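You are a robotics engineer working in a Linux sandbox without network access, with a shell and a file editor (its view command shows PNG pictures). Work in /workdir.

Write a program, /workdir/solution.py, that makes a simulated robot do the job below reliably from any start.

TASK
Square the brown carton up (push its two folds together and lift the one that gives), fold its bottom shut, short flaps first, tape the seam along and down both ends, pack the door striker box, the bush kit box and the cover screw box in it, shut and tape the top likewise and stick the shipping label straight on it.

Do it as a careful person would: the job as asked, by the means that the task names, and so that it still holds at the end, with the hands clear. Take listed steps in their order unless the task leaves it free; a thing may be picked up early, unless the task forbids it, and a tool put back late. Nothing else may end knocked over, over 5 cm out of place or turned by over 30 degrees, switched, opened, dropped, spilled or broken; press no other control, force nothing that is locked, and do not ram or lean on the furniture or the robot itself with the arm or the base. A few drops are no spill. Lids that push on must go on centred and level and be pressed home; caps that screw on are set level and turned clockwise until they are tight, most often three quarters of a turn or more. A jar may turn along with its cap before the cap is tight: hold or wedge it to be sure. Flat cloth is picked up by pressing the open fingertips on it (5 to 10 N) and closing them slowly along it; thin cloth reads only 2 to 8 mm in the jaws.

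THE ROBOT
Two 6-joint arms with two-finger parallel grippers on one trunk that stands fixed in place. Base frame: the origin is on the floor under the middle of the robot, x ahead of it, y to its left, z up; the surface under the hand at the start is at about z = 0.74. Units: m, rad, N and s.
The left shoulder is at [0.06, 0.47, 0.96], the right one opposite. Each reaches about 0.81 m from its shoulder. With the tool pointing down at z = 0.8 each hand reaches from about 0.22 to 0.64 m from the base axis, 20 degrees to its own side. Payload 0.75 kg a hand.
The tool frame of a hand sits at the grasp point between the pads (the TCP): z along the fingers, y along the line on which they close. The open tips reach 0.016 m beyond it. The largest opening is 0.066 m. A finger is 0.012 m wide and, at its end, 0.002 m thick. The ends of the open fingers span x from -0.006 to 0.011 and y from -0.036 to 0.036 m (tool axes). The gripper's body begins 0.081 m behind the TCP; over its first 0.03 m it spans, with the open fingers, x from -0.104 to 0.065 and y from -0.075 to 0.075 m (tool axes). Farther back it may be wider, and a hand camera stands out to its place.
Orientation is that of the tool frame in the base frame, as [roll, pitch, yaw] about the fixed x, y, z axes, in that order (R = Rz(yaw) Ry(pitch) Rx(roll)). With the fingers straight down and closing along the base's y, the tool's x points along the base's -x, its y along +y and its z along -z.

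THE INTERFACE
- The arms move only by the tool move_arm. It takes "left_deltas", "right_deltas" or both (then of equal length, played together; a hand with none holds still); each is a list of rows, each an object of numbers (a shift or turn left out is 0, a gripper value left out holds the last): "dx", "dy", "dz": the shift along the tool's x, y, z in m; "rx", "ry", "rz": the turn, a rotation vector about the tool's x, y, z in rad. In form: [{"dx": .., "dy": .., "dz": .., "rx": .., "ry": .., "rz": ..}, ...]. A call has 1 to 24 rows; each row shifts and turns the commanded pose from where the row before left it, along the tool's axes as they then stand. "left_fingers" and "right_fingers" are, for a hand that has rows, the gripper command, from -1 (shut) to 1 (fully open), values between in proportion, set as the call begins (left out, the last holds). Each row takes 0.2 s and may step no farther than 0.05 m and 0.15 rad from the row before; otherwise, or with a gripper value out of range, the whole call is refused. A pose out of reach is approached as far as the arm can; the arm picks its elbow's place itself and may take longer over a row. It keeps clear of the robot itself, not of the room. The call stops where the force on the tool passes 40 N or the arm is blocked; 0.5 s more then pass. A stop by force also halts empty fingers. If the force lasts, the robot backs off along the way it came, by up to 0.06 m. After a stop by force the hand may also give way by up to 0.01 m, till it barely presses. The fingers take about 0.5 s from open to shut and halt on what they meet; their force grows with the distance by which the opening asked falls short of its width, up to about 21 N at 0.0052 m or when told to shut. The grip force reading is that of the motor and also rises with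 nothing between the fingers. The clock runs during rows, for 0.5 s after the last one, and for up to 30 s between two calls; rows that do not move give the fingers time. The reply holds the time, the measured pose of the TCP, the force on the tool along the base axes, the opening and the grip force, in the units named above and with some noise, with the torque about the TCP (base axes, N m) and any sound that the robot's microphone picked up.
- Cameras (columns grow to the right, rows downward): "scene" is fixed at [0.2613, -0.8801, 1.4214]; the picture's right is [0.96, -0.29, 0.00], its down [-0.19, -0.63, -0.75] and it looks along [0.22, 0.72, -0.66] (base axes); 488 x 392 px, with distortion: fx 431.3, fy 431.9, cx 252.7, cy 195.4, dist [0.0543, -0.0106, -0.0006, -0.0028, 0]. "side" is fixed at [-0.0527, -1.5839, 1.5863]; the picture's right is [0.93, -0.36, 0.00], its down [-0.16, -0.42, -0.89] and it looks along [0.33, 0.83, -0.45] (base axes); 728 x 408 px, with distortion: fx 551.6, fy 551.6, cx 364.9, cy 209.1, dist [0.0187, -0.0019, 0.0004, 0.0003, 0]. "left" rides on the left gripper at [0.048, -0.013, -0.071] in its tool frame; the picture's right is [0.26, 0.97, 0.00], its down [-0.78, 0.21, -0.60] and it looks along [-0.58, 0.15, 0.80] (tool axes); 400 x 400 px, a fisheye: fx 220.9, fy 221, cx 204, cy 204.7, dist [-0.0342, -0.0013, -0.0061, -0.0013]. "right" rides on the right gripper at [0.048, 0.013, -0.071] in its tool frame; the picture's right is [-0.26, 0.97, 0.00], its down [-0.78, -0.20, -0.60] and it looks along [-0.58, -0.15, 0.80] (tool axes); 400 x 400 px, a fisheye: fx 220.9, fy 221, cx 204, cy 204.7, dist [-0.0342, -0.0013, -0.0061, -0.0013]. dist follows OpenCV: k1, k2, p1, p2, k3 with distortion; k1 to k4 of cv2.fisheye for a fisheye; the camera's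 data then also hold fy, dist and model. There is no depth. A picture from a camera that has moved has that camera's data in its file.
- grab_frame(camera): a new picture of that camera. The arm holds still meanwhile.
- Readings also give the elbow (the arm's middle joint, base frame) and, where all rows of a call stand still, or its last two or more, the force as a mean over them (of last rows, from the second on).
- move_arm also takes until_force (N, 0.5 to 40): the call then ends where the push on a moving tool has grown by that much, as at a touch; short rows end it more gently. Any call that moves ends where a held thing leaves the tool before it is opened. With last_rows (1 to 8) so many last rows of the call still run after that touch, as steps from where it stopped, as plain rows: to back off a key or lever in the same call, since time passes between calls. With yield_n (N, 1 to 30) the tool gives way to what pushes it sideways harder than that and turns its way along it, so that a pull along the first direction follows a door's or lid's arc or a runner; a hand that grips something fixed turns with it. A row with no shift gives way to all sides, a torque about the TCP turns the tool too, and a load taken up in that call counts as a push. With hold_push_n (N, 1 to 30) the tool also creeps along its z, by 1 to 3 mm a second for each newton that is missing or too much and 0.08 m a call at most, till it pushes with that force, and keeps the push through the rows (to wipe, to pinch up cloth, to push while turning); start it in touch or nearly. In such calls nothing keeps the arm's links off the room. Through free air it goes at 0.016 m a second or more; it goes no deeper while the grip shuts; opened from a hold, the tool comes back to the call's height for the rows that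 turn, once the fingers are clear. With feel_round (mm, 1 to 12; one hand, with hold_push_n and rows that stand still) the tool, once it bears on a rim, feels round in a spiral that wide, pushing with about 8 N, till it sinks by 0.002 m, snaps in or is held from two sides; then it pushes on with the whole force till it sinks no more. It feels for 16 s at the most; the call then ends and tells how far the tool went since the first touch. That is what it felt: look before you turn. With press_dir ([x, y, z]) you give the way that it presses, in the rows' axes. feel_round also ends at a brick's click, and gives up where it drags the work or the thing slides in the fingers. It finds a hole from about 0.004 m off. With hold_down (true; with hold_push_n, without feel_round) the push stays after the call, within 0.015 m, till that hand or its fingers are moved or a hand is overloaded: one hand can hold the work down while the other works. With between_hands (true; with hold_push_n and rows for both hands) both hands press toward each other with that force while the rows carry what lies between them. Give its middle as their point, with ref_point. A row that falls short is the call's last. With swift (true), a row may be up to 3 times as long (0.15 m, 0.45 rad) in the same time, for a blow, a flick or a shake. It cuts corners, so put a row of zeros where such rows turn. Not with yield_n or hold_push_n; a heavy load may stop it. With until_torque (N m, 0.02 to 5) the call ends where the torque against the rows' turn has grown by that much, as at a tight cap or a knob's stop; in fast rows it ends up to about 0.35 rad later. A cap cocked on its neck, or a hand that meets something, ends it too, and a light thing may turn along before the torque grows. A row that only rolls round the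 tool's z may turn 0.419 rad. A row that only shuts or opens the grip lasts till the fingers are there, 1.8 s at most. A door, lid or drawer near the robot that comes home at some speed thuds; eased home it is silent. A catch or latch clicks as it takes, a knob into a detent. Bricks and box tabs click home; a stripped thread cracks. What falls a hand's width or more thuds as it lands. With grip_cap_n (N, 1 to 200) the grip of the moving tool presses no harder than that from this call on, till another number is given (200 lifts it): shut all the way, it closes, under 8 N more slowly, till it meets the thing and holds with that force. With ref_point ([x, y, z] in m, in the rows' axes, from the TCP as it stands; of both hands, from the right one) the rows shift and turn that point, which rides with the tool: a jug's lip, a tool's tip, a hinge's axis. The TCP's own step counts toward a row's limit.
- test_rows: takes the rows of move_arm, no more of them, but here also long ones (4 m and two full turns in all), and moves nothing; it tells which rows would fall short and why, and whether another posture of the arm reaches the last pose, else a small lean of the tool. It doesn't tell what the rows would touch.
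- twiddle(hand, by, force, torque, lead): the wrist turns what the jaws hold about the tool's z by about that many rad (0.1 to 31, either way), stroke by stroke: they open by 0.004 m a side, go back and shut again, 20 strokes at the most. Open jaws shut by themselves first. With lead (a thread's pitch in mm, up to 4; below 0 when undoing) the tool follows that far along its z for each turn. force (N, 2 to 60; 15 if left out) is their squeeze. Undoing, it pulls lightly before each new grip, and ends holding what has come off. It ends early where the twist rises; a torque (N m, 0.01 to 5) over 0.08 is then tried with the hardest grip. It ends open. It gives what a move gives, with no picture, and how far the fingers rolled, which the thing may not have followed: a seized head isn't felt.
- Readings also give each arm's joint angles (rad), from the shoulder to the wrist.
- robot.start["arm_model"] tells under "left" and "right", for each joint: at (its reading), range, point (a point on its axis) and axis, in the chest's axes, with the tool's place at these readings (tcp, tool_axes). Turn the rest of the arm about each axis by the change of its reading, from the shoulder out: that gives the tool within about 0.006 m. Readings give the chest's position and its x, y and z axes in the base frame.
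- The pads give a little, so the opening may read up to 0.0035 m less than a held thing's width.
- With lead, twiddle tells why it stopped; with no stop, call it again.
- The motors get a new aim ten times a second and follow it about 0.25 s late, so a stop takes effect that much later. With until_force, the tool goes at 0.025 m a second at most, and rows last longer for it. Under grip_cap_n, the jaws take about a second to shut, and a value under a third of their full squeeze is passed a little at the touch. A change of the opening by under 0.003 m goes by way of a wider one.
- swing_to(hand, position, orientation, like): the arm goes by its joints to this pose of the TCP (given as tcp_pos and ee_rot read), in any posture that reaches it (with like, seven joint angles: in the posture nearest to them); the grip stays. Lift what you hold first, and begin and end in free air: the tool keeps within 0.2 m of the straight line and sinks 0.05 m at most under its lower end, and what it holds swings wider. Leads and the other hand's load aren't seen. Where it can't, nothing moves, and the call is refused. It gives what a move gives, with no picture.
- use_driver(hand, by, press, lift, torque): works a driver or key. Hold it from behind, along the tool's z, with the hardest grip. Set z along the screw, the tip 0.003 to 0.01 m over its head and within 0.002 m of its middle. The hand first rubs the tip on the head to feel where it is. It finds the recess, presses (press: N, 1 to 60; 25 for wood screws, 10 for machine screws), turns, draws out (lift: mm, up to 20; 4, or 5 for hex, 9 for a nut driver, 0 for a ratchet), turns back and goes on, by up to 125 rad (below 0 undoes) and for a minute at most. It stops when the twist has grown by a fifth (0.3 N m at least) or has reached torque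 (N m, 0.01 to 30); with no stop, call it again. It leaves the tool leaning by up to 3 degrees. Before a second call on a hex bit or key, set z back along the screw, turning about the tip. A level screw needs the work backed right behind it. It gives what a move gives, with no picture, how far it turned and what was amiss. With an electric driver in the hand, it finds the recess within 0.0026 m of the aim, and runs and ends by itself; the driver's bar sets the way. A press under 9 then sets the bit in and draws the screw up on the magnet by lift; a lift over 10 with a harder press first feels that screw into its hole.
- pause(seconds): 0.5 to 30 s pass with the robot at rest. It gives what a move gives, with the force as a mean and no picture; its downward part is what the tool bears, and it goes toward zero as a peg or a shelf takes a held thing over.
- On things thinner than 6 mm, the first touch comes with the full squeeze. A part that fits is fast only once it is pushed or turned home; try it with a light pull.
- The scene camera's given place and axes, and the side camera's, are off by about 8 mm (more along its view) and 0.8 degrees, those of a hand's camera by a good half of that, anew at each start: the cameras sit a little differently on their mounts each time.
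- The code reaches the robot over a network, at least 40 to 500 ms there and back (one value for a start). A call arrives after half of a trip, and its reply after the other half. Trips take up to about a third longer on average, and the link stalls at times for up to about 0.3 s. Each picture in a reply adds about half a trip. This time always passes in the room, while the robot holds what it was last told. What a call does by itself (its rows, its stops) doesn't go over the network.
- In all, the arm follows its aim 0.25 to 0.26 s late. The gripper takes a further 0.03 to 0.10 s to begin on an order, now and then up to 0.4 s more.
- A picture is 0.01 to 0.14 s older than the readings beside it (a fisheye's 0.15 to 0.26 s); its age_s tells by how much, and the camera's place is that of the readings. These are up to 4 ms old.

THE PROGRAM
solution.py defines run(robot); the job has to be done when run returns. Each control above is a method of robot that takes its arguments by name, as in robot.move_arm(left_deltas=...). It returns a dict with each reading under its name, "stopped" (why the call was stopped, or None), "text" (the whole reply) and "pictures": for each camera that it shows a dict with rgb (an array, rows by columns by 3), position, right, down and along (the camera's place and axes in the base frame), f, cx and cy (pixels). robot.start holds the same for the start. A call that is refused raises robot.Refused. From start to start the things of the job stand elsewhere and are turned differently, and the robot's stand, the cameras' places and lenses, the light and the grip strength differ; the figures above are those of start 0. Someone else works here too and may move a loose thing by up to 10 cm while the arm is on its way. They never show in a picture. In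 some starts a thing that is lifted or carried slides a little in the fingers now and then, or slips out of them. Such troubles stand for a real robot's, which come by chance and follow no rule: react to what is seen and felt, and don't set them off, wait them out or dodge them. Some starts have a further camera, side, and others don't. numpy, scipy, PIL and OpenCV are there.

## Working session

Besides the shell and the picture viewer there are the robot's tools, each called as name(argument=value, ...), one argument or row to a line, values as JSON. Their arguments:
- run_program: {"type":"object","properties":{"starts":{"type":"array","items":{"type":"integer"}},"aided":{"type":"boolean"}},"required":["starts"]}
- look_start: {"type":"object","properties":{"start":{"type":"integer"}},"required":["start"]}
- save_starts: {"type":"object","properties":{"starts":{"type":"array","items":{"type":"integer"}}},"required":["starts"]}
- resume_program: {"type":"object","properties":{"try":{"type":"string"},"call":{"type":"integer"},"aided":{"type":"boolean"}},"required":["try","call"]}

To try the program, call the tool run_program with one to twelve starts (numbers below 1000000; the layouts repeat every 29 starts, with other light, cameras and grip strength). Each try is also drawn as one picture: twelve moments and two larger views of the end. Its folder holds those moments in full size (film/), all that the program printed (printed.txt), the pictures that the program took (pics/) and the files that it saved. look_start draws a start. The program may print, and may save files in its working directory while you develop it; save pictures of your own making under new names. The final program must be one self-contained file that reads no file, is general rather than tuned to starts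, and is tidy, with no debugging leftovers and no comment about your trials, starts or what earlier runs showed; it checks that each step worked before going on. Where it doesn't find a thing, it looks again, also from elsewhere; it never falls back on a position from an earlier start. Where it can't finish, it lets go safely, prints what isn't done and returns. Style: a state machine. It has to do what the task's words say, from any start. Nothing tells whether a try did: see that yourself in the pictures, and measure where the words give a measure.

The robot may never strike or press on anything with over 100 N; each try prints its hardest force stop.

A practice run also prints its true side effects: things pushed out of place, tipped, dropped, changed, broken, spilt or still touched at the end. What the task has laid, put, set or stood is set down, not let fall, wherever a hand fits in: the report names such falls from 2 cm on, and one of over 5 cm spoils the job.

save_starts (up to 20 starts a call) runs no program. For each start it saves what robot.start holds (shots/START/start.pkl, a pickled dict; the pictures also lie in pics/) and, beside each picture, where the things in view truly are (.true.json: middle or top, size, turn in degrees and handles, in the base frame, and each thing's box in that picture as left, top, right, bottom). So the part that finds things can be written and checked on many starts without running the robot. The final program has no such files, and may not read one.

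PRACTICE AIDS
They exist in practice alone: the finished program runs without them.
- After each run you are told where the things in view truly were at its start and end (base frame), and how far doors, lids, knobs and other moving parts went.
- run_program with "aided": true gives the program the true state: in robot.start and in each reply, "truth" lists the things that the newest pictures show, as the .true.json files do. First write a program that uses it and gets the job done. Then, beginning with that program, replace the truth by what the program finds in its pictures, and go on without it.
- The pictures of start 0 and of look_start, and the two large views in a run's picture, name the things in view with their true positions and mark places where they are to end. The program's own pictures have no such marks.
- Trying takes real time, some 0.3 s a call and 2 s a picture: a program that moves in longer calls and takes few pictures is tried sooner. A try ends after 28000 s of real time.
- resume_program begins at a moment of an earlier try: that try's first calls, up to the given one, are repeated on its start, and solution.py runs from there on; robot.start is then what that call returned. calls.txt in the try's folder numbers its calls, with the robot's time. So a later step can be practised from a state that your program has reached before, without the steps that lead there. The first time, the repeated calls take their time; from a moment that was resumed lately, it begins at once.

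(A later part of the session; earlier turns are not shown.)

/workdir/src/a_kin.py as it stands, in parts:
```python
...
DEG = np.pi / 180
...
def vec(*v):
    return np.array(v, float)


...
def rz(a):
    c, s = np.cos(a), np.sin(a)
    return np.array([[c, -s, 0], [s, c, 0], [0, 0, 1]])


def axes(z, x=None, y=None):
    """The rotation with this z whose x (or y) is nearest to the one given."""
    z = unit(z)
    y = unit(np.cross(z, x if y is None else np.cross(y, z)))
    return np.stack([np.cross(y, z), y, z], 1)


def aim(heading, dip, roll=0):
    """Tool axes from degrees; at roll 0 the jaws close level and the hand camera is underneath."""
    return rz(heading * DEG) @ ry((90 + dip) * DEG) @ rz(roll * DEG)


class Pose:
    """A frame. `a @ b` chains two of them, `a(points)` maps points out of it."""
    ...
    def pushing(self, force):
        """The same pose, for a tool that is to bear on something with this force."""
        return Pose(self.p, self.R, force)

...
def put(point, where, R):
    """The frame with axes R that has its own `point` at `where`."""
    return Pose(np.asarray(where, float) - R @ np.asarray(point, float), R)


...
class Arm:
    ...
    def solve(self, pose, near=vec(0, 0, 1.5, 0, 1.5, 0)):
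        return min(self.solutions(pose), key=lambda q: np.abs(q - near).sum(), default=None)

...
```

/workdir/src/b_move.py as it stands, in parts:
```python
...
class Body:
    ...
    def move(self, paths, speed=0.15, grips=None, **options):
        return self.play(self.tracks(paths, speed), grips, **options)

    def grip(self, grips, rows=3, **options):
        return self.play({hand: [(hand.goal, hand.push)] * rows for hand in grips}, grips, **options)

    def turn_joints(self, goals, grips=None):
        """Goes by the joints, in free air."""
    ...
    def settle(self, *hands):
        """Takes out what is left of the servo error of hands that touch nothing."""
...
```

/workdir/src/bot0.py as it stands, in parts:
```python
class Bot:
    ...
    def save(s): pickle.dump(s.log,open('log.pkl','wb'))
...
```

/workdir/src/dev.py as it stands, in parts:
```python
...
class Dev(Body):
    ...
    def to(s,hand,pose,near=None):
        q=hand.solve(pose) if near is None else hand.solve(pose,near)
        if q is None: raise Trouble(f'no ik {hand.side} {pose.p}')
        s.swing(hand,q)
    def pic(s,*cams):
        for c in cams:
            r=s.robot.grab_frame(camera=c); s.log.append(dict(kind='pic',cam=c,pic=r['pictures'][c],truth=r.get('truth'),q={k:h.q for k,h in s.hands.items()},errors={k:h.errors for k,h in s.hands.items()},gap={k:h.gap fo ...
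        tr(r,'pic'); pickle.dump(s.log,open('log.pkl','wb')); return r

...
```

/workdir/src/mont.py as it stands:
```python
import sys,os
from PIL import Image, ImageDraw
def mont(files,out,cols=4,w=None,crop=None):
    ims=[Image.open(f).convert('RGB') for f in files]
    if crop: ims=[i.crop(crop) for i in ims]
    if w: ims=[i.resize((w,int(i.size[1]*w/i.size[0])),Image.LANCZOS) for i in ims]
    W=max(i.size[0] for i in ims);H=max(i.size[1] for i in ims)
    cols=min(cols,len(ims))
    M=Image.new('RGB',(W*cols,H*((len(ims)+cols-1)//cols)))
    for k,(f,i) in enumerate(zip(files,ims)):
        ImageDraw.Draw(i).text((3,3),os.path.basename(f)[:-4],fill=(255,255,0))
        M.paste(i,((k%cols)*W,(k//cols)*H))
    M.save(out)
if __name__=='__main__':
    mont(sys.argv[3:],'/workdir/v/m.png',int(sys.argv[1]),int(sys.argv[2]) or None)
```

```bash
cd /workdir; cat src/b_move.py src/dev.py; cat mk.sh last.sh; sed -n '/^def run/,$p' solution.py
```

```text
class Hand(Arm):
    """An arm in use: what it reads, where it is meant to be and what it was last told."""

    def __init__(self, side, reply):
        super().__init__(side)
        self.load = (0.0, np.zeros(3))
        self.bears_at = vec(0, 0, 0.016)
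        self.trim = np.zeros(6)
        self.trail = np.zeros(6)
        self.push = np.zeros(3)
        self.read(reply)
        self.goal, self.told = self.q.copy(), self.reading

    def read(self, reply):
        s = self.side
        self.reading = Pose(reply[s + '_tcp_pos'], Rotation.from_euler('xyz', reply[s + '_ee_rot']).as_matrix())
        q = np.delete(np.array(reply[s + '_joint angles'], float), 2)
        J = self.jacobian(q)[:3]
        self.q = q + J.T @ np.linalg.solve(J @ J.T + 0.01 * np.eye(3), self.reading.p - self.read_pose(q).p)
        self.gap = reply[s + '_finger_gap']
        self.force = np.array(reply[s + '_contact_force'], float)

    @property
    def at(self):
        return self.true_pose(self.q)

    @property
    def aim(self):
        return self.true_pose(self.goal).pushing(self.push)

    def command(self, q, push=np.zeros(3)):
        """The pose to ask for so that the joints, moving on from their last goal, come to rest at q."""
        self.trail = np.clip(self.trail + (q - self.goal) / 0.002, -1, 1)
        self.goal, self.push = q, push
        bearing = GIVE * (push @ self.jacobian(q, self.bears_at)[:3])
        return self.read_pose(q - self.sag(q, self.load) + bearing + STICTION * self.trail + self.trim)


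class Body:
    """Moves the two hands along paths of true poses."""

    def __init__(self, robot):
        self.robot = robot
        self.reply = robot.start
        self.hands = {side: Hand(side, robot.start) for side in HANDS}
        self.left, self.right = self.hands[LEFT], self.hands[RIGHT]

    def take(self, reply, moved):
        self.reply = reply
        for hand in self.hands.values():
            hand.read(reply)
        if reply['stopped']:
            for hand in moved:
                hand.goal, hand.told = hand.q.copy(), hand.reading
                hand.trim, hand.push = np.zeros(6), np.zeros(3)

    def play(self, tracks, grips=None, **options):
        """Runs joint tracks ({hand: [(q, push), ...]}, of one length); False if the robot stopped on the way."""
        poses = {hand: [hand.told] + [hand.command(*step) for step in track] for hand, track in tracks.items()}
        rows = {hand: [] for hand in tracks}
        for i in range(1, len(next(iter(poses.values())))):
            parts = max(int(max(d / 0.049, a / 0.148)) + 1 for d, a in (p[i - 1].apart(p[i]) for p in poses.values()))
            for hand, p in poses.items():
                for k in range(parts):
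                    step = p[i - 1].toward(p[i], k / parts).inv @ p[i - 1].toward(p[i], (k + 1) / parts)
                    values = map(float, [*step.p, *rotvec(step.R)])
                    rows[hand].append(dict(zip(('dx', 'dy', 'dz', 'rx', 'ry', 'rz'), values)))
        for hand, gap in (grips or {}).items():
            options[hand.side + '_fingers'] = float(np.clip(gap / 0.033 - 1, -1, 1))
        for hand, p in poses.items():
            hand.told = p[-1]
        for i in range(0, len(next(iter(rows.values()))), 24):
            deltas = {hand.side + '_deltas': r[i:i + 24] for hand, r in rows.items()}
            self.take(self.robot.move_arm(**deltas, **options), tracks)
            if self.reply['stopped']:
                return False
        return True

    def tracks(self, paths, speed):
        """Joint tracks that follow straight lines through the given poses."""
        paths = {hand: [hand.aim] + (p if isinstance(p, list) else [p]) for hand, p in paths.items()}
        tracks = {hand: [(hand.goal, hand.push)] for hand in paths}
        for i in range(1, len(next(iter(paths.values())))):
            spans = [p[i - 1].apart(p[i]) for p in paths.values()]
            count = max(int(max(d / (0.2 * speed), a / min(0.14, 1.6 * speed)) - 1e-6) + 1 for d, a in spans)
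            for hand, p in paths.items():
                for k in range(count):
                    pose = p[i - 1].toward(p[i], (k + 1) / count)
                    q = hand.solve(pose, tracks[hand][-1][0])
                    if q is None or np.abs(q - tracks[hand][-1][0]).max() > 1.0:
                        raise Trouble(f'the {hand.side} hand cannot follow its path at {pose.p.round(3)}')
                    tracks[hand].append((q, pose.push))
        return {hand: track[1:] for hand, track in tracks.items()}

    def move(self, paths, speed=0.15, grips=None, **options):
        return self.play(self.tracks(paths, speed), grips, **options)

    def grip(self, grips, rows=3, **options):
        return self.play({hand: [(hand.goal, hand.push)] * rows for hand in grips}, grips, **options)

    def turn_joints(self, goals, grips=None):
        """Goes by the joints, in free air."""
        count = 1
        for hand, q in goals.items():
            hand.trim = np.zeros(6)
            poses = [hand.read_pose(hand.goal + (q - hand.goal) * s) for s in np.linspace(0, 1, 9)]
            need = max(max(d / 0.045, a / 0.14) for d, a in (a.apart(b) for a, b in zip(poses, poses[1:])))
            count = max(count, int(8 * need) + 1, int(np.abs(q - hand.goal).max() / 0.2) + 1)
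        shares = np.arange(1, count + 1) / count
        return self.play({hand: [(hand.goal + (q - hand.goal) * s,) for s in shares] for hand, q in goals.items()}, grips)

    def swing(self, hand, q):
        hand.trim = np.zeros(6)
        before = hand.goal, hand.trail
        pose = hand.command(q)
        try:
            reply = self.robot.swing_to(hand=hand.side, position=pose.p.tolist(), like=np.insert(q, 2, 0).tolist(),
                                        orientation=Rotation.from_matrix(pose.R).as_euler('xyz').tolist())
        except self.robot.Refused as refusal:
            hand.goal, hand.trail = before
            raise Trouble(str(refusal))
        hand.told = pose
        self.take(reply, [hand])

    def settle(self, *hands):
        """Takes out what is left of the servo error of hands that touch nothing."""
        for _ in range(2):
            off = [hand for hand in hands if hand.at.apart(hand.aim)[0] > 0.0015]
            if not off:
                break
            for hand in off:
                hand.trim += np.clip(hand.goal - hand.q, -0.02, 0.02)
            self.play({hand: [(hand.goal, hand.push)] for hand in off})


import pickle, time
np.set_printoptions(linewidth=200, suppress=True)
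def tr(r,tag=''):
    T=r.get('truth') or []; o=[]
    for t in sorted(T,key=lambda t:t['name']):
        n=t['name']
        if 'now' in t:
            if abs(t['now'])>=1 and n[-9:] not in('back wall',): o.append(''.join(w[0] for w in n.split()[2:])+'=%g'%t['now'])
        elif n in('brown carton','red tape gun'): o.append(f"{n.split()[-1]} {t['centre']} y{t['yaw']:g} t{t['tilt']}")
        elif 'tape' in n: o.append(str(t))
    print('   T',tag,' '.join(o))
class Dev(Body):
    verbose=True
    def __init__(s,robot,start=None):
        super().__init__(robot); s.log=[]; s.t=time.time()
        if start is not None:
            cal=pickle.load(open('/workdir/cal.pkl','rb'))
            for h in HANDS: s.hands[h].set_errors(cal[start,h])
        s.mem={}
        if robot.start['t']>0:
            import glob,os
            key=s.key(robot.start)
            for f in sorted(glob.glob('/workdir/runs/*/states.pkl'),key=os.path.getmtime,reverse=True):
                got=None
                with open(f,'rb') as fh:
                    while True:
                        try: k,st=pickle.load(fh)
                        except Exception: break
                        if np.abs(k-key).max()<0.004: got=st
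                if got:
                    print('resumed from',f)
                    for h in HANDS: s.hands[h].__dict__.update(got[h])
                    s.mem=got['mem']; break
            else: print('NO STATE')
    def key(s,r): return np.r_[r['t']*0.01,r['left_tcp_pos'],r['right_tcp_pos']]
    def keep(s):
        with open('states.pkl','ab') as f: pickle.dump((s.key(s.reply),dict({h:dict(s.hands[h].__dict__) for h in HANDS},mem=s.mem)),f)
    def take(s,reply,moved):
        aims={h:h.aim for h in moved}
        super().take(reply,moved); s.keep()
        extra=[l for l in reply['text'].split('\n') if not l.startswith(('t:','left_','right_','chest','right joints','left joints','stops so far'))]
        if s.verbose or extra:
            for h in moved:
                print(h.side[0],reply['t'],'r%.0f'%(time.time()-s.t),aims[h].p.round(3),'e',((h.at.p-aims[h].p)*1e3).round(0),(rotvec(h.at.R@aims[h].R.T)/DEG).round(0),'F',h.force.round(0),'g%.1f'%(h.gap*1e3),extra or '')
    def to(s,hand,pose,near=None):
        q=hand.solve(pose) if near is None else hand.solve(pose,near)
        if q is None: raise Trouble(f'no ik {hand.side} {pose.p}')
        s.swing(hand,q)
    def pic(s,*cams):
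        for c in cams:
            r=s.robot.grab_frame(camera=c); s.log.append(dict(kind='pic',cam=c,pic=r['pictures'][c],truth=r.get('truth'),q={k:h.q for k,h in s.hands.items()},errors={k:h.errors for k,h in s.hands.items()},gap={k:h.gap for k,h in s.hands.items()}))
        tr(r,'pic'); pickle.dump(s.log,open('log.pkl','wb')); return r

import sys as _sys, types as _types
_m=_types.ModuleType('devpose'); _m.Pose=Pose; Pose.__module__='devpose'; _sys.modules['devpose']=_m
#!/bin/bash
cd /workdir; cat src/a_kin.py src/b_move.py src/dev.py - > solution.py
cat >> solution.py <<'X'
_run=run
def run(robot):
    import sys,traceback
    o=sys.stdout; sys.stdout=open('out.txt','w',buffering=1)
    try: _run(robot)
    except Exception: traceback.print_exc(file=sys.stdout); traceback.print_exc(file=o)
    finally: sys.stdout=o
X
#!/bin/bash
# usage: last.sh COLS WIDTH [pattern]  -> montage of the last run's pictures
d=$(ls -dt /workdir/runs/*/ | head -1); echo $d; cd $d/pics; python3 /workdir/src/mont.py $1 $2 $(ls *.png | grep -v '^000' | grep -E "${3:-.}")
def run(robot):
    b=Dev(robot,13); L,R=b.left,b.right
    RL=aim(-90,62,-90); RR=aim(90,65,90)
    tip=vec(0,0,0.016)
    b.to(L,put(tip,[0.44,0.0,0.85],RL)); b.to(R,put(tip,[0.44,-0.405,0.85],RR)); print(L.q,R.q)
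    b.move({L:put(tip,[0.44,-0.005,0.741],RL),R:put(tip,[0.44,-0.395,0.749],RR)},0.08,grips={L:0,R:0})
    def st(a,f):
        k=min(1,a/50); pl=vec(0.44,-0.012+0.002*k,0.741); pr=vec(0.44,-0.235,0.7437)+(0.153+0.001*k)*vec(0,-np.cos(a*DEG),np.sin(a*DEG)); d=unit(pr-pl)
        return {L:put(tip,pl,aim(-90,62-16*k,-90)).pushing(f*d),R:put(tip,pr,aim(90,65-a*0.3,90)).pushing(-f*d)}
    for a,f in [(2,0),(2,18),(6,18),(10,18),(15,14),(22,10),(30,8),(45,6),(60,5),(75,4),(90,3)]:
        b.move(st(a,f),0.05); tr(b.reply)
        if a in(45,90): b.pic('side','scene','right')
    top=R.aim.pushing((0,0,0))
    for over in [0,0.025]:
        if over: b.move({R:[top+vec(0,-0.11,-0.03),top+vec(0,0,-0.03),top+vec(0,over,-0.03)]},0.05); tr(b.reply,'over')
        b.move({R:[top+vec(0,-0.11,0)]},0.05); tr(b.reply,'rel')
        tr(robot.pause(seconds=3),'3s')
    b.pic('side','scene','right')
_run=run
def run(robot):
    import sys,traceback
    o=sys.stdout; sys.stdout=open('out.txt','w',buffering=1)
    try: _run(robot)
    except Exception: traceback.print_exc(file=sys.stdout); traceback.print_exc(file=o)
    finally: sys.stdout=o
```

```bash
cd /workdir; cat runs/010_start13/calls.txt | cut -c1-160; cat runs/010_start13/out.txt | cut -c1-220; ls runs/010_start13/pics; ls v pics
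```

```text
1 1.7 s swing_to
2 3.6 s swing_to
3 5.7 s move_arm
4 6.5 s move_arm
5 7.3 s move_arm
6 8.3 s move_arm
7 9.3 s move_arm
8 10.3 s move_arm
9 11.3 s move_arm
10 12.7 s move_arm
11 14.1 s move_arm
12 14.2 s grab_frame
13 14.3 s grab_frame
14 14.5 s grab_frame
15 16.0 s move_arm
16 17.4 s move_arm
17 18.8 s move_arm
18 18.9 s grab_frame
19 19.1 s grab_frame
20 19.2 s grab_frame
21 22.1 s move_arm
22 25.7 s pause
23 29.7 s move_arm
24 33.1 s move_arm
25 36.7 s pause
26 36.8 s grab_frame
27 37.0 s grab_frame
28 37.1 s grab_frame
l 1.7 r1 [0.44  0.008 0.864] e [1. 1. 1.] [ 0.  0. -0.] F [-5.  5.  2.] g65.9 
r 3.6 r3 [ 0.44  -0.412  0.865] e [-0.  0. -1.] [-0.  0.  0.] F [1. 1. 2.] g65.9 
[0.7708601  0.70872703 1.21279083 0.47100406 0.86392595 0.506     ] [-0.07822958  0.28527392  1.95873568  0.55215131  0.97488097 -0.367     ]
l 5.7 r5 [0.44  0.003 0.755] e [ 2. -1.  3.] [-0. -0.  0.] F [-3.  3.  2.] g0.0 
r 5.7 r5 [ 0.44  -0.402  0.764] e [-3. -1. -2.] [ 0.  1. -0.] F [-2.  0.  1.] g0.0 
l 6.5 r7 [ 0.44  -0.004  0.755] e [ 1. -0.  1.] [-0. -0.  0.] F [-4.  6.  2.] g0.0 
r 6.5 r7 [ 0.44  -0.395  0.763] e [-1. -1. -1.] [-0.  0.  0.] F [-0. -1.  2.] g0.0 
   T  carton [0.44, -0.125, 0.742] y-90 t0 lw=2 rw=2 gun [0.484, -0.516, 0.769] y10 t0
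l 7.3 r8 [ 0.44  -0.004  0.755] e [-2. -2.  1.] [ 0. -0. -0.] F [-1. 14.  3.] g0.0 
r 7.3 r8 [ 0.44  -0.395  0.763] e [-2.  2. -1.] [-0.  0.  1.] F [  1. -13.   2.] g0.0 
   T  carton [0.439, -0.125, 0.742] y-90 t0 lw=2 rw=2 gun [0.484, -0.516, 0.769] y10 t0
l 8.3 r10 [ 0.44  -0.004  0.755] e [-3. -2.  0.] [ 0. -0. -0.] F [6. 8. 1.] g0.0 
r 8.3 r10 [ 0.44  -0.394  0.774] e [-2.  3. -1.] [-0. -0.  1.] F [  4. -14.  -2.] g0.0 
   T  carton [0.438, -0.125, 0.742] y-90 t0 lw=5.7 rw=5.7 gun [0.484, -0.516, 0.769] y10 t0
l 9.3 r12 [ 0.44  -0.003  0.755] e [-3. -2.  0.] [ 0. -0. -1.] F [ 6.  7. -2.] g0.0 
r 9.3 r12 [ 0.44  -0.393  0.784] e [-3.  3. -2.] [-0.  0.  1.] F [  4. -12.  -2.] g0.0 
   T  carton [0.437, -0.124, 0.742] y-90 t0 lw=9.4 rw=9.3 gun [0.484, -0.516, 0.769] y10 t0
l 10.3 r14 [ 0.44  -0.003  0.754] e [-3. -2. -0.] [ 0. -0. -1.] F [ 6.  4. -1.] g0.0 
r 10.3 r14 [ 0.44  -0.391  0.797] e [-3.  3. -1.] [-0.  0.  1.] F [ 1. -9. -2.] g0.0 
   T  carton [0.437, -0.124, 0.742] y-90 t0 lw=14.5 rw=14.5 gun [0.484, -0.516, 0.769] y10 t0
l 11.3 r15 [ 0.44  -0.002  0.754] e [-3. -2. -0.] [ 0. -0. -0.] F [ 5.  1. -2.] g0.0 
r 11.3 r15 [ 0.44  -0.386  0.815] e [-2. -0. -2.] [-0.  0.  1.] F [-1. -7. -2.] g0.0 
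   T  carton [0.438, -0.124, 0.746] y-90 t2 lw=15.3 rw=15.3 gun [0.484, -0.516, 0.769] y10 t0
l 12.7 r18 [ 0.44  -0.001  0.754] e [-2. -1. -0.] [ 0.  0. -0.] F [ 4.  2. -2.] g0.0 
r 12.7 r18 [ 0.44  -0.377  0.834] e [-1. -3. -1.] [-0.  0.  0.] F [-0. -8. -2.] g0.0 
   T  carton [0.439, -0.122, 0.75] y-90 t4 lw=18.6 rw=18.6
l 14.1 r20 [0.44  0.001 0.753] e [-1. -1. -1.] [ 0. -0. -0.] F [ 5. -0. -3.] g0.0 
r 14.1 r20 [ 0.44  -0.354  0.865] e [-0. -0. -1.] [-0.  0.  0.] F [-0. -4. -2.] g0.0 
   T  carton [0.439, -0.124, 0.744] y-90 t1 lw=41.8 rw=41.8
   T pic carton [0.439, -0.124, 0.744] y-89 t1 lw=42.2 rw=42.2
l 16.0 r25 [0.44  0.001 0.753] e [-4. -3.  0.] [ 0.  0. -0.] F [ 2.  0. -2.] g0.0 
r 16.0 r25 [ 0.44  -0.323  0.889] e [-1. -0. -1.] [-0.  0.  0.] F [-0. -3. -1.] g0.0 
   T  carton [0.437, -0.125, 0.743] y-89 t0 lw=59.7 rw=59.7
l 17.4 r26 [0.44  0.001 0.753] e [-3. -1. -1.] [ 0.  0. -1.] F [-0.  1. -2.] g0.0 
r 17.4 r26 [ 0.44  -0.287  0.903] e [-1. -0.  0.] [-0.  0. -0.] F [-0. -2. -1.] g0.0 
   T  carton [0.438, -0.124, 0.744] y-89 t0 lw=74.3 rw=74.3
l 18.8 r28 [0.44  0.001 0.753] e [-2.  0. -1.] [ 0.  0. -1.] F [ 1.  1. -1.] g0.0 
r 18.8 r28 [ 0.44  -0.248  0.908] e [-1. -1. -2.] [-0.  0.  0.] F [-4. -2.  1.] g0.0 
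   T  carton [0.439, -0.123, 0.743] y-89 t1 lw=90 rw=90
   T pic carton [0.439, -0.123, 0.743] y-89 t1 lw=90.1 rw=90.1
r 22.1 r33 [ 0.44  -0.358  0.908] e [-1. -0. -2.] [-0.  0.  0.] F [-4.  2.  0.] g0.0 
   T rel carton [0.439, -0.124, 0.742] y-89 t0 lw=32.5 rw=32.5
   T 3s carton [0.439, -0.124, 0.742] y-89 t0 lw=32.5 rw=32.5
r 29.7 r39 [ 0.44  -0.223  0.878] e [-0. -0. -1.] [-0. -0.  0.] F [-3. -2.  2.] g0.0 
   T over carton [0.439, -0.124, 0.742] y-89 t0 lw=32.5 rw=32.5
r 33.1 r42 [ 0.44  -0.358  0.908] e [-1.  0. -1.] [ 0.  0. -0.] F [-0.  0. -3.] g0.0 
   T rel carton [0.439, -0.124, 0.742] y-89 t0 lw=32.5 rw=32.5
   T 3s carton [0.439, -0.124, 0.742] y-89 t0 lw=32.5 rw=32.5
   T pic carton [0.439, -0.124, 0.742] y-89 t0 lw=32.5 rw=32.5
000_left.json
000_left.png
000_right.json
000_right.png
000_scene.json
000_scene.png
000_side.json
000_side.png
014_side.json
014_side.png
015_scene.json
015_scene.png
016_right.json
016_right.png
020_side.json
020_side.png
021_scene.json
021_scene.png
022_right.json
022_right.png
030_side.json
030_side.png
031_scene.json
031_scene.png
032_right.json
032_right.png
pics:

v:
m.png
scenes0.png
scenes1.png
scenes2.png
sides.png
```

View /workdir/start0/pics/000_side.png

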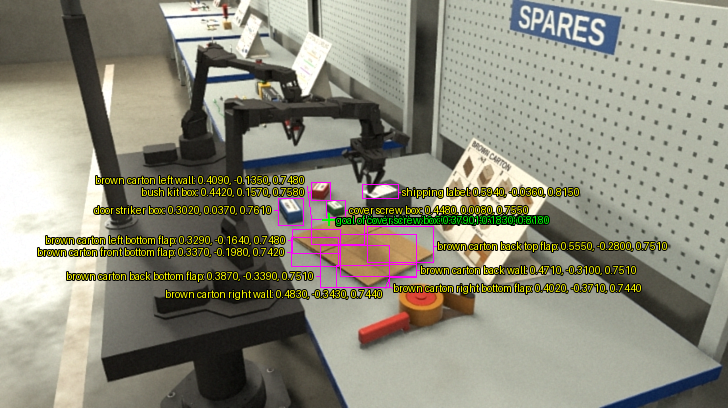

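View /workdir/runs/010_start13/film.png

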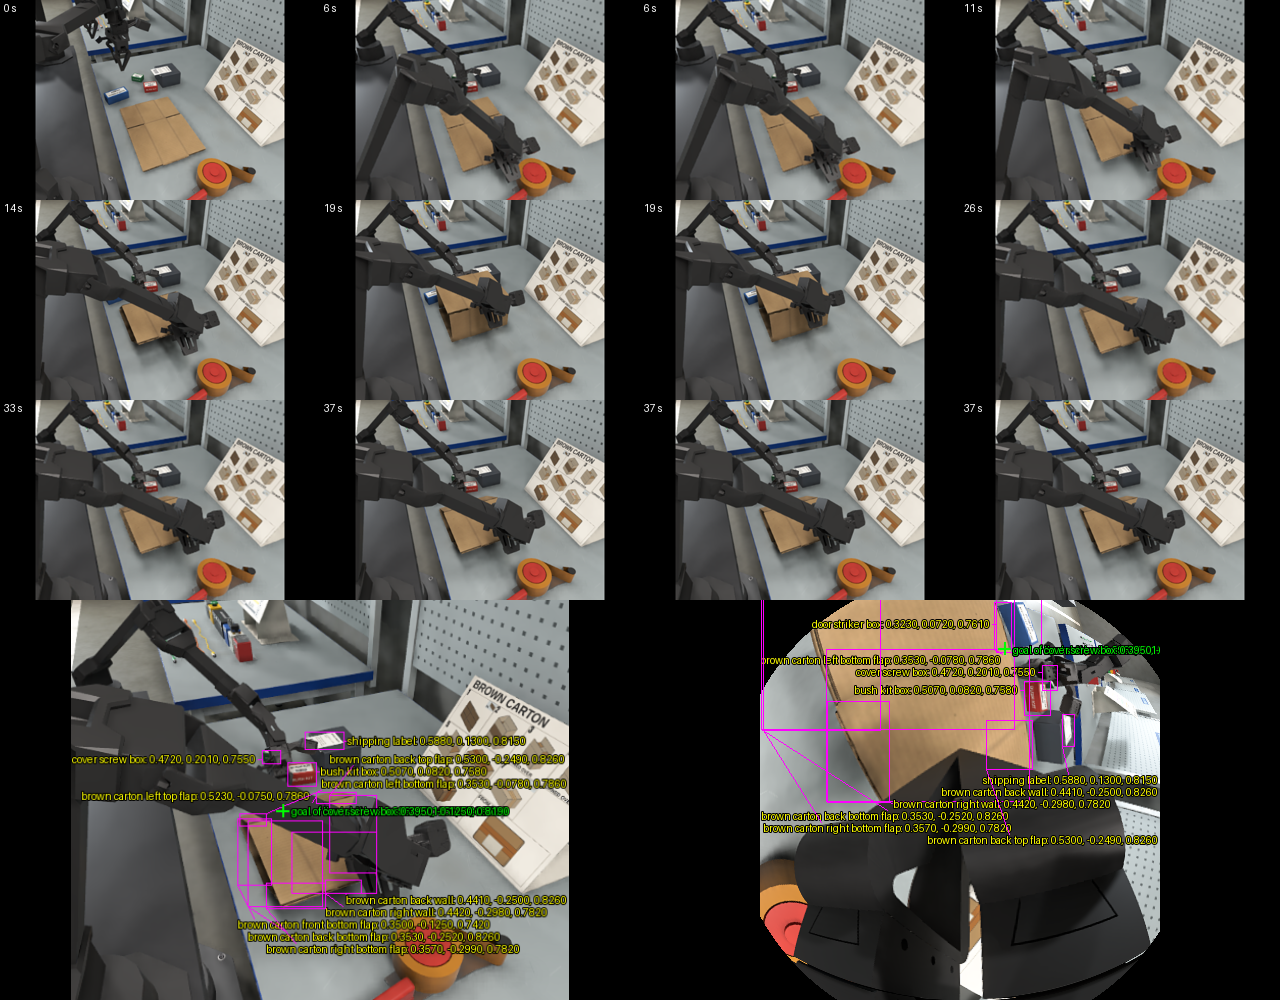

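```bash
cd /workdir; ls runs; ls runs/004_start27/pics/*.png runs/003*/pics/*.png runs/005*/pics/*.png | xargs -n1 basename | tr '\n' ' '; cd runs/004_start27/pics; python3 /workdir/src/mont.py 4 400 $(ls *right.png | grep -v '^000')
```

```text
003_start27
004_start27
005_start6
006_start13
006_start18
006_start6
007_start13
008_start13
009_start13
010_start13
000_left.png 000_right.png 000_scene.png 000_side.png 005_right.png 008_right.png 010_right.png 012_right.png 015_right.png 017_right.png 021_right.png 026_right.png 030_right.png 035_right.png 040_right.png 045_right.png 050_right.png 000_left.png 000_right.png 000_scene.png 000_side.png 004_right.png 008_right.png 012_right.png 015_right.png 019_right.png 022_right.png 026_right.png 029_right.png 033_right.png 036_right.png 040_right.png 043_right.png 047_right.png 050_right.png 054_right.png 057_right.png 061_right.png 065_right.png 068_right.png 072_right.png 075_right.png 078_right.png 079_scene.png 080_side.png 000_left.png 000_right.png 000_scene.png 000_side.png 020_scene.png 021_left.png 022_right.png 032_side.png 033_scene.png 037_side.png 038_scene.png 041_side.png 042_scene.png 044_scene.png 
```

View /workdir/v/m.png

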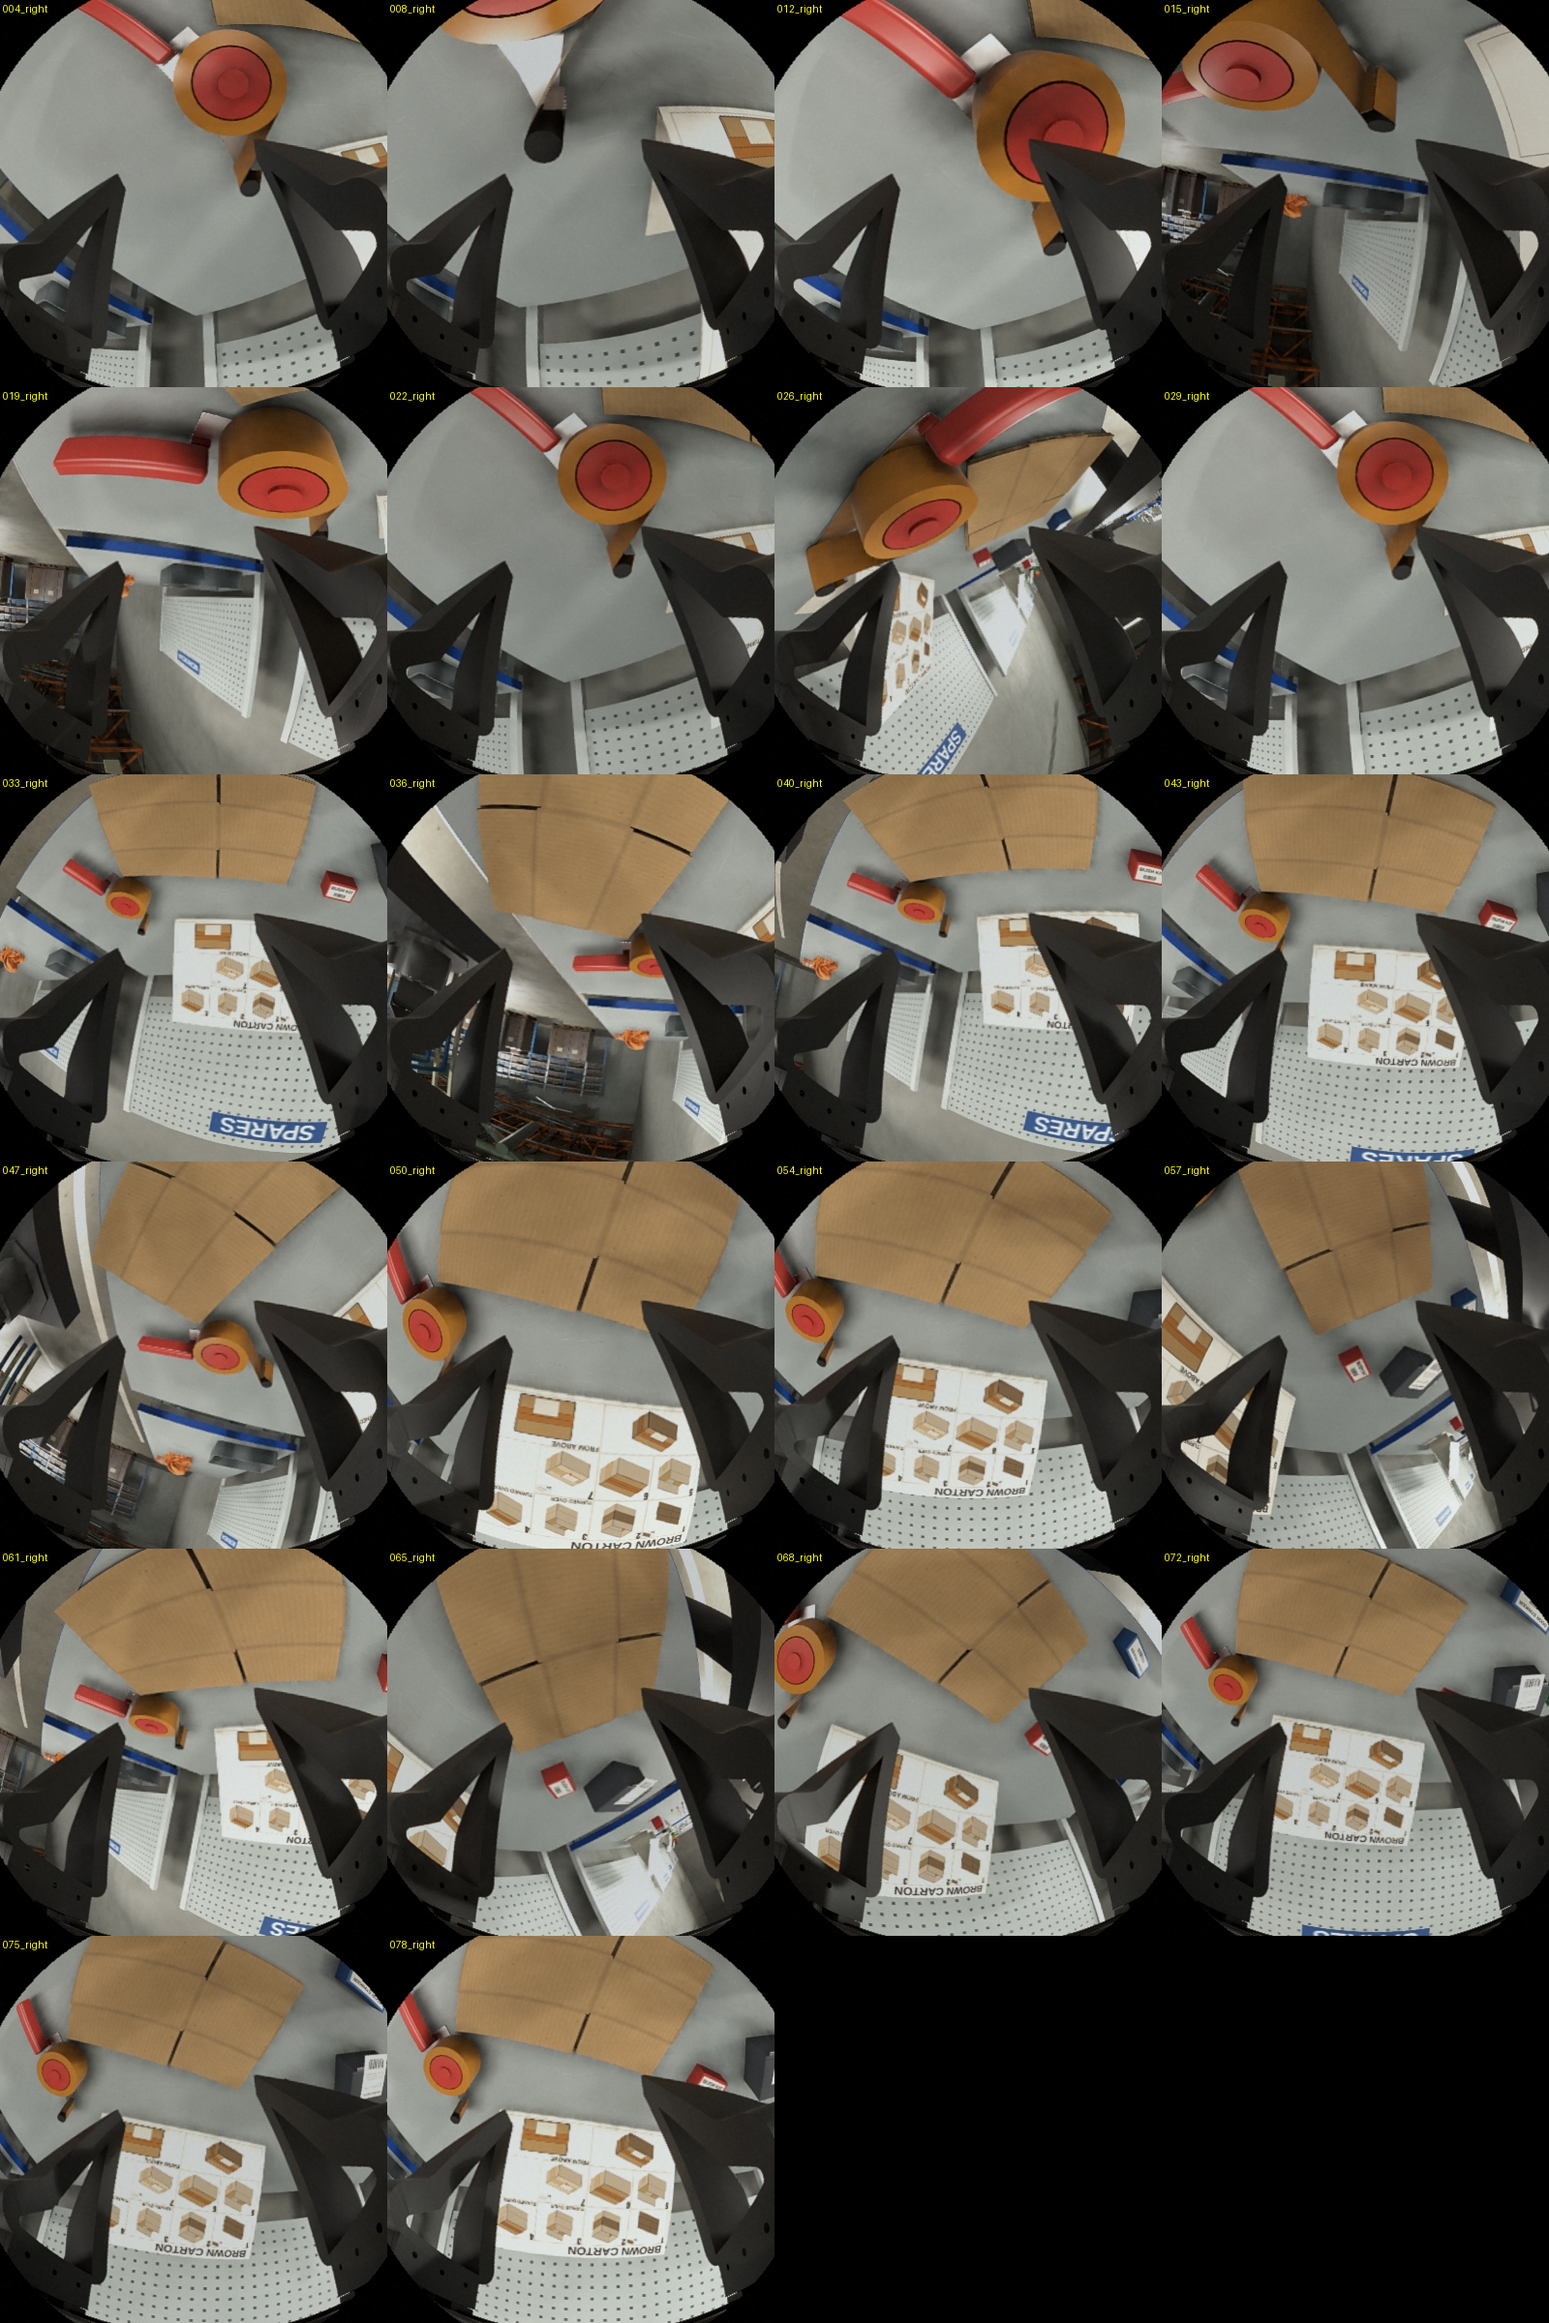

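```bash
cd /workdir; cat > src/crop.py <<'E'
import sys
from PIL import Image, ImageDraw
# crop.py COLS SIZE file:x,y,half ...
cols,S=int(sys.argv[1]),int(sys.argv[2]); ims=[]
for a in sys.argv[3:]:
    f,_,c=a.partition(':'); im=Image.open(f).convert('RGB')
    if c:
        x,y,h=map(int,c.split(',')); im=im.crop((x-h,y-h,x+h,y+h))
    im=im.resize((S,int(S*im.height/im.width)),Image.LANCZOS); ImageDraw.Draw(im).text((2,2),f.split('/')[-1][:-4],fill='yellow'); ims.append(im)
H=max(i.height for i in ims); M=Image.new('RGB',(cols*S,H*-(-len(ims)//cols)))
for i,im in enumerate(ims): M.paste(im,(i%cols*S,i//cols*H))
M.save('/workdir/v/m.png')
E
cd runs/004_start27/pics; python3 /workdir/src/crop.py 3 400 008_right.png:150,100,80 015_right.png:190,75,75 026_right.png:100,130,85
```

```text
(no output)
```

View /workdir/v/m.png

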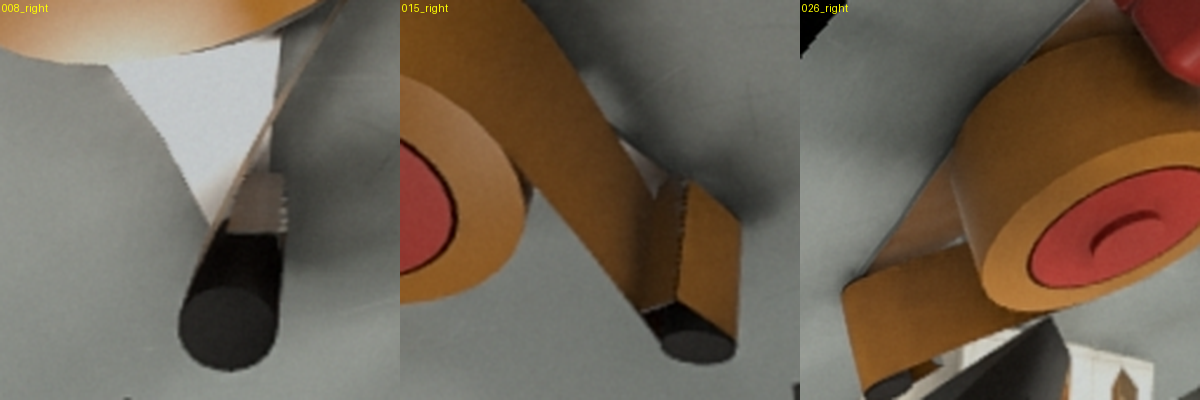

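```bash
cd /workdir; ./mk.sh <<'E'
ROLLER=vec(0.142,-0.051,0.002)
def gunR(h,n,phi):
    gz=-vec(np.cos(h*DEG),np.sin(h*DEG),0); t=-np.cross(gz,n)
    return axes(gz,x=np.cos(phi*DEG)*n+np.sin(phi*DEG)*t)
def run(robot):
    b=Dev(robot,13); L,R=b.left,b.right
    G=Pose((0.484,-0.516,0.769),rz(10*DEG))
    T=Pose((-0.048,-0.017,-0.004),axes(-Z,x=-X))
    tip=vec(0,0,0.016)
    b.to(R,G@T+Z*0.1); b.move({R:G@T},0.08); b.settle(R); b.pic('right')
    b.grip({R:0}); b.pic('right')
    b.move({R:G@T+Z*0.03},0.03); b.pic('right','side')
    print(robot.pause(seconds=1)['right_contact_force'])
    b.move({R:G@T+Z*0.2},0.08); b.pic('right','side','scene')
    print(robot.pause(seconds=1)['text'])
    b.to(L,put(tip,[0.53,-0.05,0.8],aim(-70,55,0)))
    b.move({L:put(tip,[0.53,-0.05,0.749],aim(-70,55,0)).pushing(-10*Z)},0.05)
    P=put(ROLLER,[0.5,-0.3,0.81],gunR(45,-Z,-20))
    q=R.solve(P@T,R.goal); print(R.goal,q)
    b.turn_joints({R:q}); b.pic('right','side','scene','left')
    print(robot.pause(seconds=1)['text'])
E
```

```text
(no output)
```

run_program(
  starts=[13],
  aided=true,
)

```text
start 13: the program ran to its end; ended at 25 s after 22 calls; force stops 0; side effects: sp carton left top is still touched; sp gun is still touched; sp gun does not stay where it was left; picture: runs/011_start13/film.png
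truly, at the start (base frame, m): brown carton middle [0.44, -0.125, 0.742], turned -90.0 degrees; door striker box middle [0.323, 0.072, 0.761], turned -169.0 degrees; brown carton inside top [0.395, -0.125, 0.818], turned -90.0 degrees; bush kit box middle [0.507, 0.082, 0.758], turned -10.0 degrees; cover screw box middle [0.472, 0.201, 0.755], turned -42.0 degrees; shipping label middle [0.588, 0.13, 0.815], turned -90.0 degrees; brown carton left bottom flap middle [0.355, -0.09, 0.748], turned to 0.0 degrees (shut 90.0, open 0.0); brown carton front bottom flap middle [0.351, -0.125, 0.742], turned to 0.0 degrees (shut 90.0, open 0.0); brown carton left wall middle [0.44, -0.09, 0.748], turned to 2.0 degrees (shut 90.0, open 0.0); brown carton back bottom flap middle [0.351, -0.275, 0.751], turned to 0.0 degrees (shut 90.0, open 0.0); brown carton back wall middle [0.44, -0.275, 0.751], turned to 178.0 degrees (shut 90.0, open 0.0); brown carton right bottom flap middle [0.355, -0.31, 0.744], turned to -0.0 degrees (shut 90.0, open 0.0); brown carton left top flap middle [0.525, -0.09, 0.748], turned to 0.0 degrees (shut 90.0, open 0.0); brown carton right wall middle [0.44, -0.31, 0.744], turned to 2.0 degrees (shut 90.0, open 0.0); brown carton front top flap middle [0.529, -0.125, 0.742], turned to 0.0 degrees (shut 90.0, open 0.0); brown carton back top flap middle [0.529, -0.275, 0.751], turned to 0.0 degrees (shut 90.0, open 0.0)
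truly, at the end (base frame, m): brown carton middle [0.442, -0.128, 0.742], turned -91.0 degrees; door striker box middle [0.323, 0.072, 0.761], turned -169.0 degrees; bush kit box middle [0.507, 0.082, 0.758], turned -10.0 degrees; cover screw box middle [0.472, 0.201, 0.755], turned -42.0 degrees; shipping label middle [0.588, 0.13, 0.815], turned -90.0 degrees; brown carton left top flap middle [0.528, -0.094, 0.748], turned to 0.3 degrees (shut 90.0, open 0.0); red tape gun middle [0.521, -0.277, 0.951], turned 19.0 degrees; brown carton front top flap middle [0.531, -0.129, 0.742], turned to 0.0 degrees (shut 90.0, open 0.0); brown carton left wall middle [0.443, -0.093, 0.748], turned to 2.0 degrees (shut 90.0, open 0.0); brown carton left bottom flap middle [0.358, -0.092, 0.748], turned to 0.0 degrees (shut 90.0, open 0.0); brown carton front bottom flap middle [0.353, -0.127, 0.742], turned to -0.0 degrees (shut 90.0, open 0.0); label feeder middle [0.621, 0.13, 0.777], turned -90.0 degrees; brown carton back top flap middle [0.53, -0.279, 0.751], turned to 0.0 degrees (shut 90.0, open 0.0); brown carton back wall middle [0.441, -0.278, 0.751], turned to 178.0 degrees (shut 90.0, open 0.0); brown carton right wall middle [0.441, -0.313, 0.744], turned to 2.0 degrees (shut 90.0, open 0.0); brown carton right top flap middle [0.525, -0.314, 0.744], turned to -0.0 degrees (shut 90.0, open 0.0)
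truly, parts that move: brown carton left bottom flap turns from 90 (shut) to 0 (open) degrees: 0 at the start, 0 to 0 on the way, 0 at the end; brown carton front bottom flap turns from 90 (shut) to 0 (open) degrees: 0 at the start, 0 to 0 on the way, -0 at the end; brown carton left wall turns from 90 (shut) to 0 (open) degrees: 2 at the start, 2 to 2 on the way, 2 at the end; brown carton back bottom flap turns from 90 (shut) to 0 (open) degrees: 0 at the start, 0 to 0 on the way, 0 at the end; brown carton back wall turns from 90 (shut) to 0 (open) degrees: 178 at the start, 178 to 178 on the way, 178 at the end; brown carton right bottom flap turns from 90 (shut) to 0 (open) degrees: -0 at the start, -0 to -0 on the way, -0 at the end; brown carton left top flap turns from 90 (shut) to 0 (open) degrees: 0 at the start, 0 to 0.3 on the way, 0.3 at the end; brown carton right wall turns from 90 (shut) to 0 (open) degrees: 2 at the start, 2 to 2 on the way, 2 at the end
```

```bash
cd /workdir; cat > out.sh <<'E'
#!/bin/bash
d=$(ls -dt /workdir/runs/*/|head -1); echo $d; cut -c1-${1:-200} $d/out.txt
E
chmod +x out.sh; ./out.sh | grep -v -E '^(left_|chest)'; ./last.sh 4 380
```

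```text
/workdir/runs/011_start13/
r 2.0 r1 [ 0.44  -0.541  0.865] e [ 0. -0. -0.] [ 0.  0. -0.] F [1. 0. 2.] g65.9 
r 4.0 r3 [ 0.44  -0.541  0.765] e [-1. -0. -0.] [0. 0. 0.] F [ 0. -0.  1.] g65.9 
   T pic carton [0.44, -0.125, 0.742] y-90 t0 lw=2 rw=2 gun [0.484, -0.516, 0.769] y10 t0
r 5.8 r5 [ 0.44  -0.541  0.765] e [-1. -0. -1.] [0. 0. 0.] F [ 1. -1.  4.] g21.8 
   T pic carton [0.44, -0.125, 0.742] y-90 t0 lw=2 rw=2 gun [0.484, -0.516, 0.769] y10 t0
r 7.6 r8 [ 0.44  -0.541  0.795] e [-4. -0. -5.] [0. 1. 0.] F [-0. -0. -7.] g21.8 
   T pic carton [0.44, -0.125, 0.742] y-90 t0 lw=2 rw=2 gun [0.481, -0.514, 0.787] y11 t8
[-0.1, 1.1, -8.1]
r 12.3 r15 [ 0.44  -0.541  0.965] e [-3. -1. -6.] [0. 1. 0.] F [ 1.  1. -6.] g21.8 
   T pic carton [0.44, -0.125, 0.742] y-90 t0 lw=2 rw=2 gun [0.479, -0.516, 0.93] y11 t37
t: 14.4
right_tcp_pos: [0.4371, -0.5422, 0.9588]
right_ee_rot: [3.121, 0.016, -3.002]
right_contact_force: [-0.2, -0.2, -7.2]
right_mean force: [0.15, 0.34, -7.25]
right_moment: [-0.17, 0.2, -0.05]
right_finger_gap: 0.0218
right_grip_force: 32.0
right_joint angles: [-0.202, 0.126, 0.0, 1.756, 0.026, 1.251, -0.351]
right_elbow: [0.1552, -0.489, 1.25]
l 16.4 r22 [ 0.527 -0.041  0.813] e [1. 1. 2.] [0. 0. 0.] F [-7.  7.  1.] g65.9 
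l 18.3 r24 [ 0.527 -0.041  0.762] e [-0.  0.  1.] [-0.  0. -0.] F [-8.  7. 10.] g65.9 
[-0.19932643  0.11530438  1.75024284  0.02995279  1.24827199 -0.34953629] [0.19314534 0.17054228 2.36585947 2.4937923  1.05794235 0.02773418]
r 22.7 r32 [ 0.481 -0.272  1.   ] e [-1. -1. -9.] [-1.  1.  0.] F [ 1. -1. -2.] g21.8 
   T pic carton [0.442, -0.128, 0.742] y-91 t0 lw=2 rw=2 gun [0.522, -0.277, 0.951] y19 t122
t: 24.9
right_tcp_pos: [0.4809, -0.2817, 0.9878]
right_ee_rot: [1.672, -1.257, 2.22]
right_contact_force: [1.0, -0.3, -1.9]
right_mean force: [0.51, -0.86, -1.81]
right_moment: [0.01, 0.12, 0.05]
right_finger_gap: 0.0218
right_grip_force: 32.6
right_joint angles: [0.19, 0.183, 0.0, 2.372, 2.489, 1.052, 0.028]
right_elbow: [0.171, -0.4492, 1.2442]
/workdir/runs/011_start13/
```

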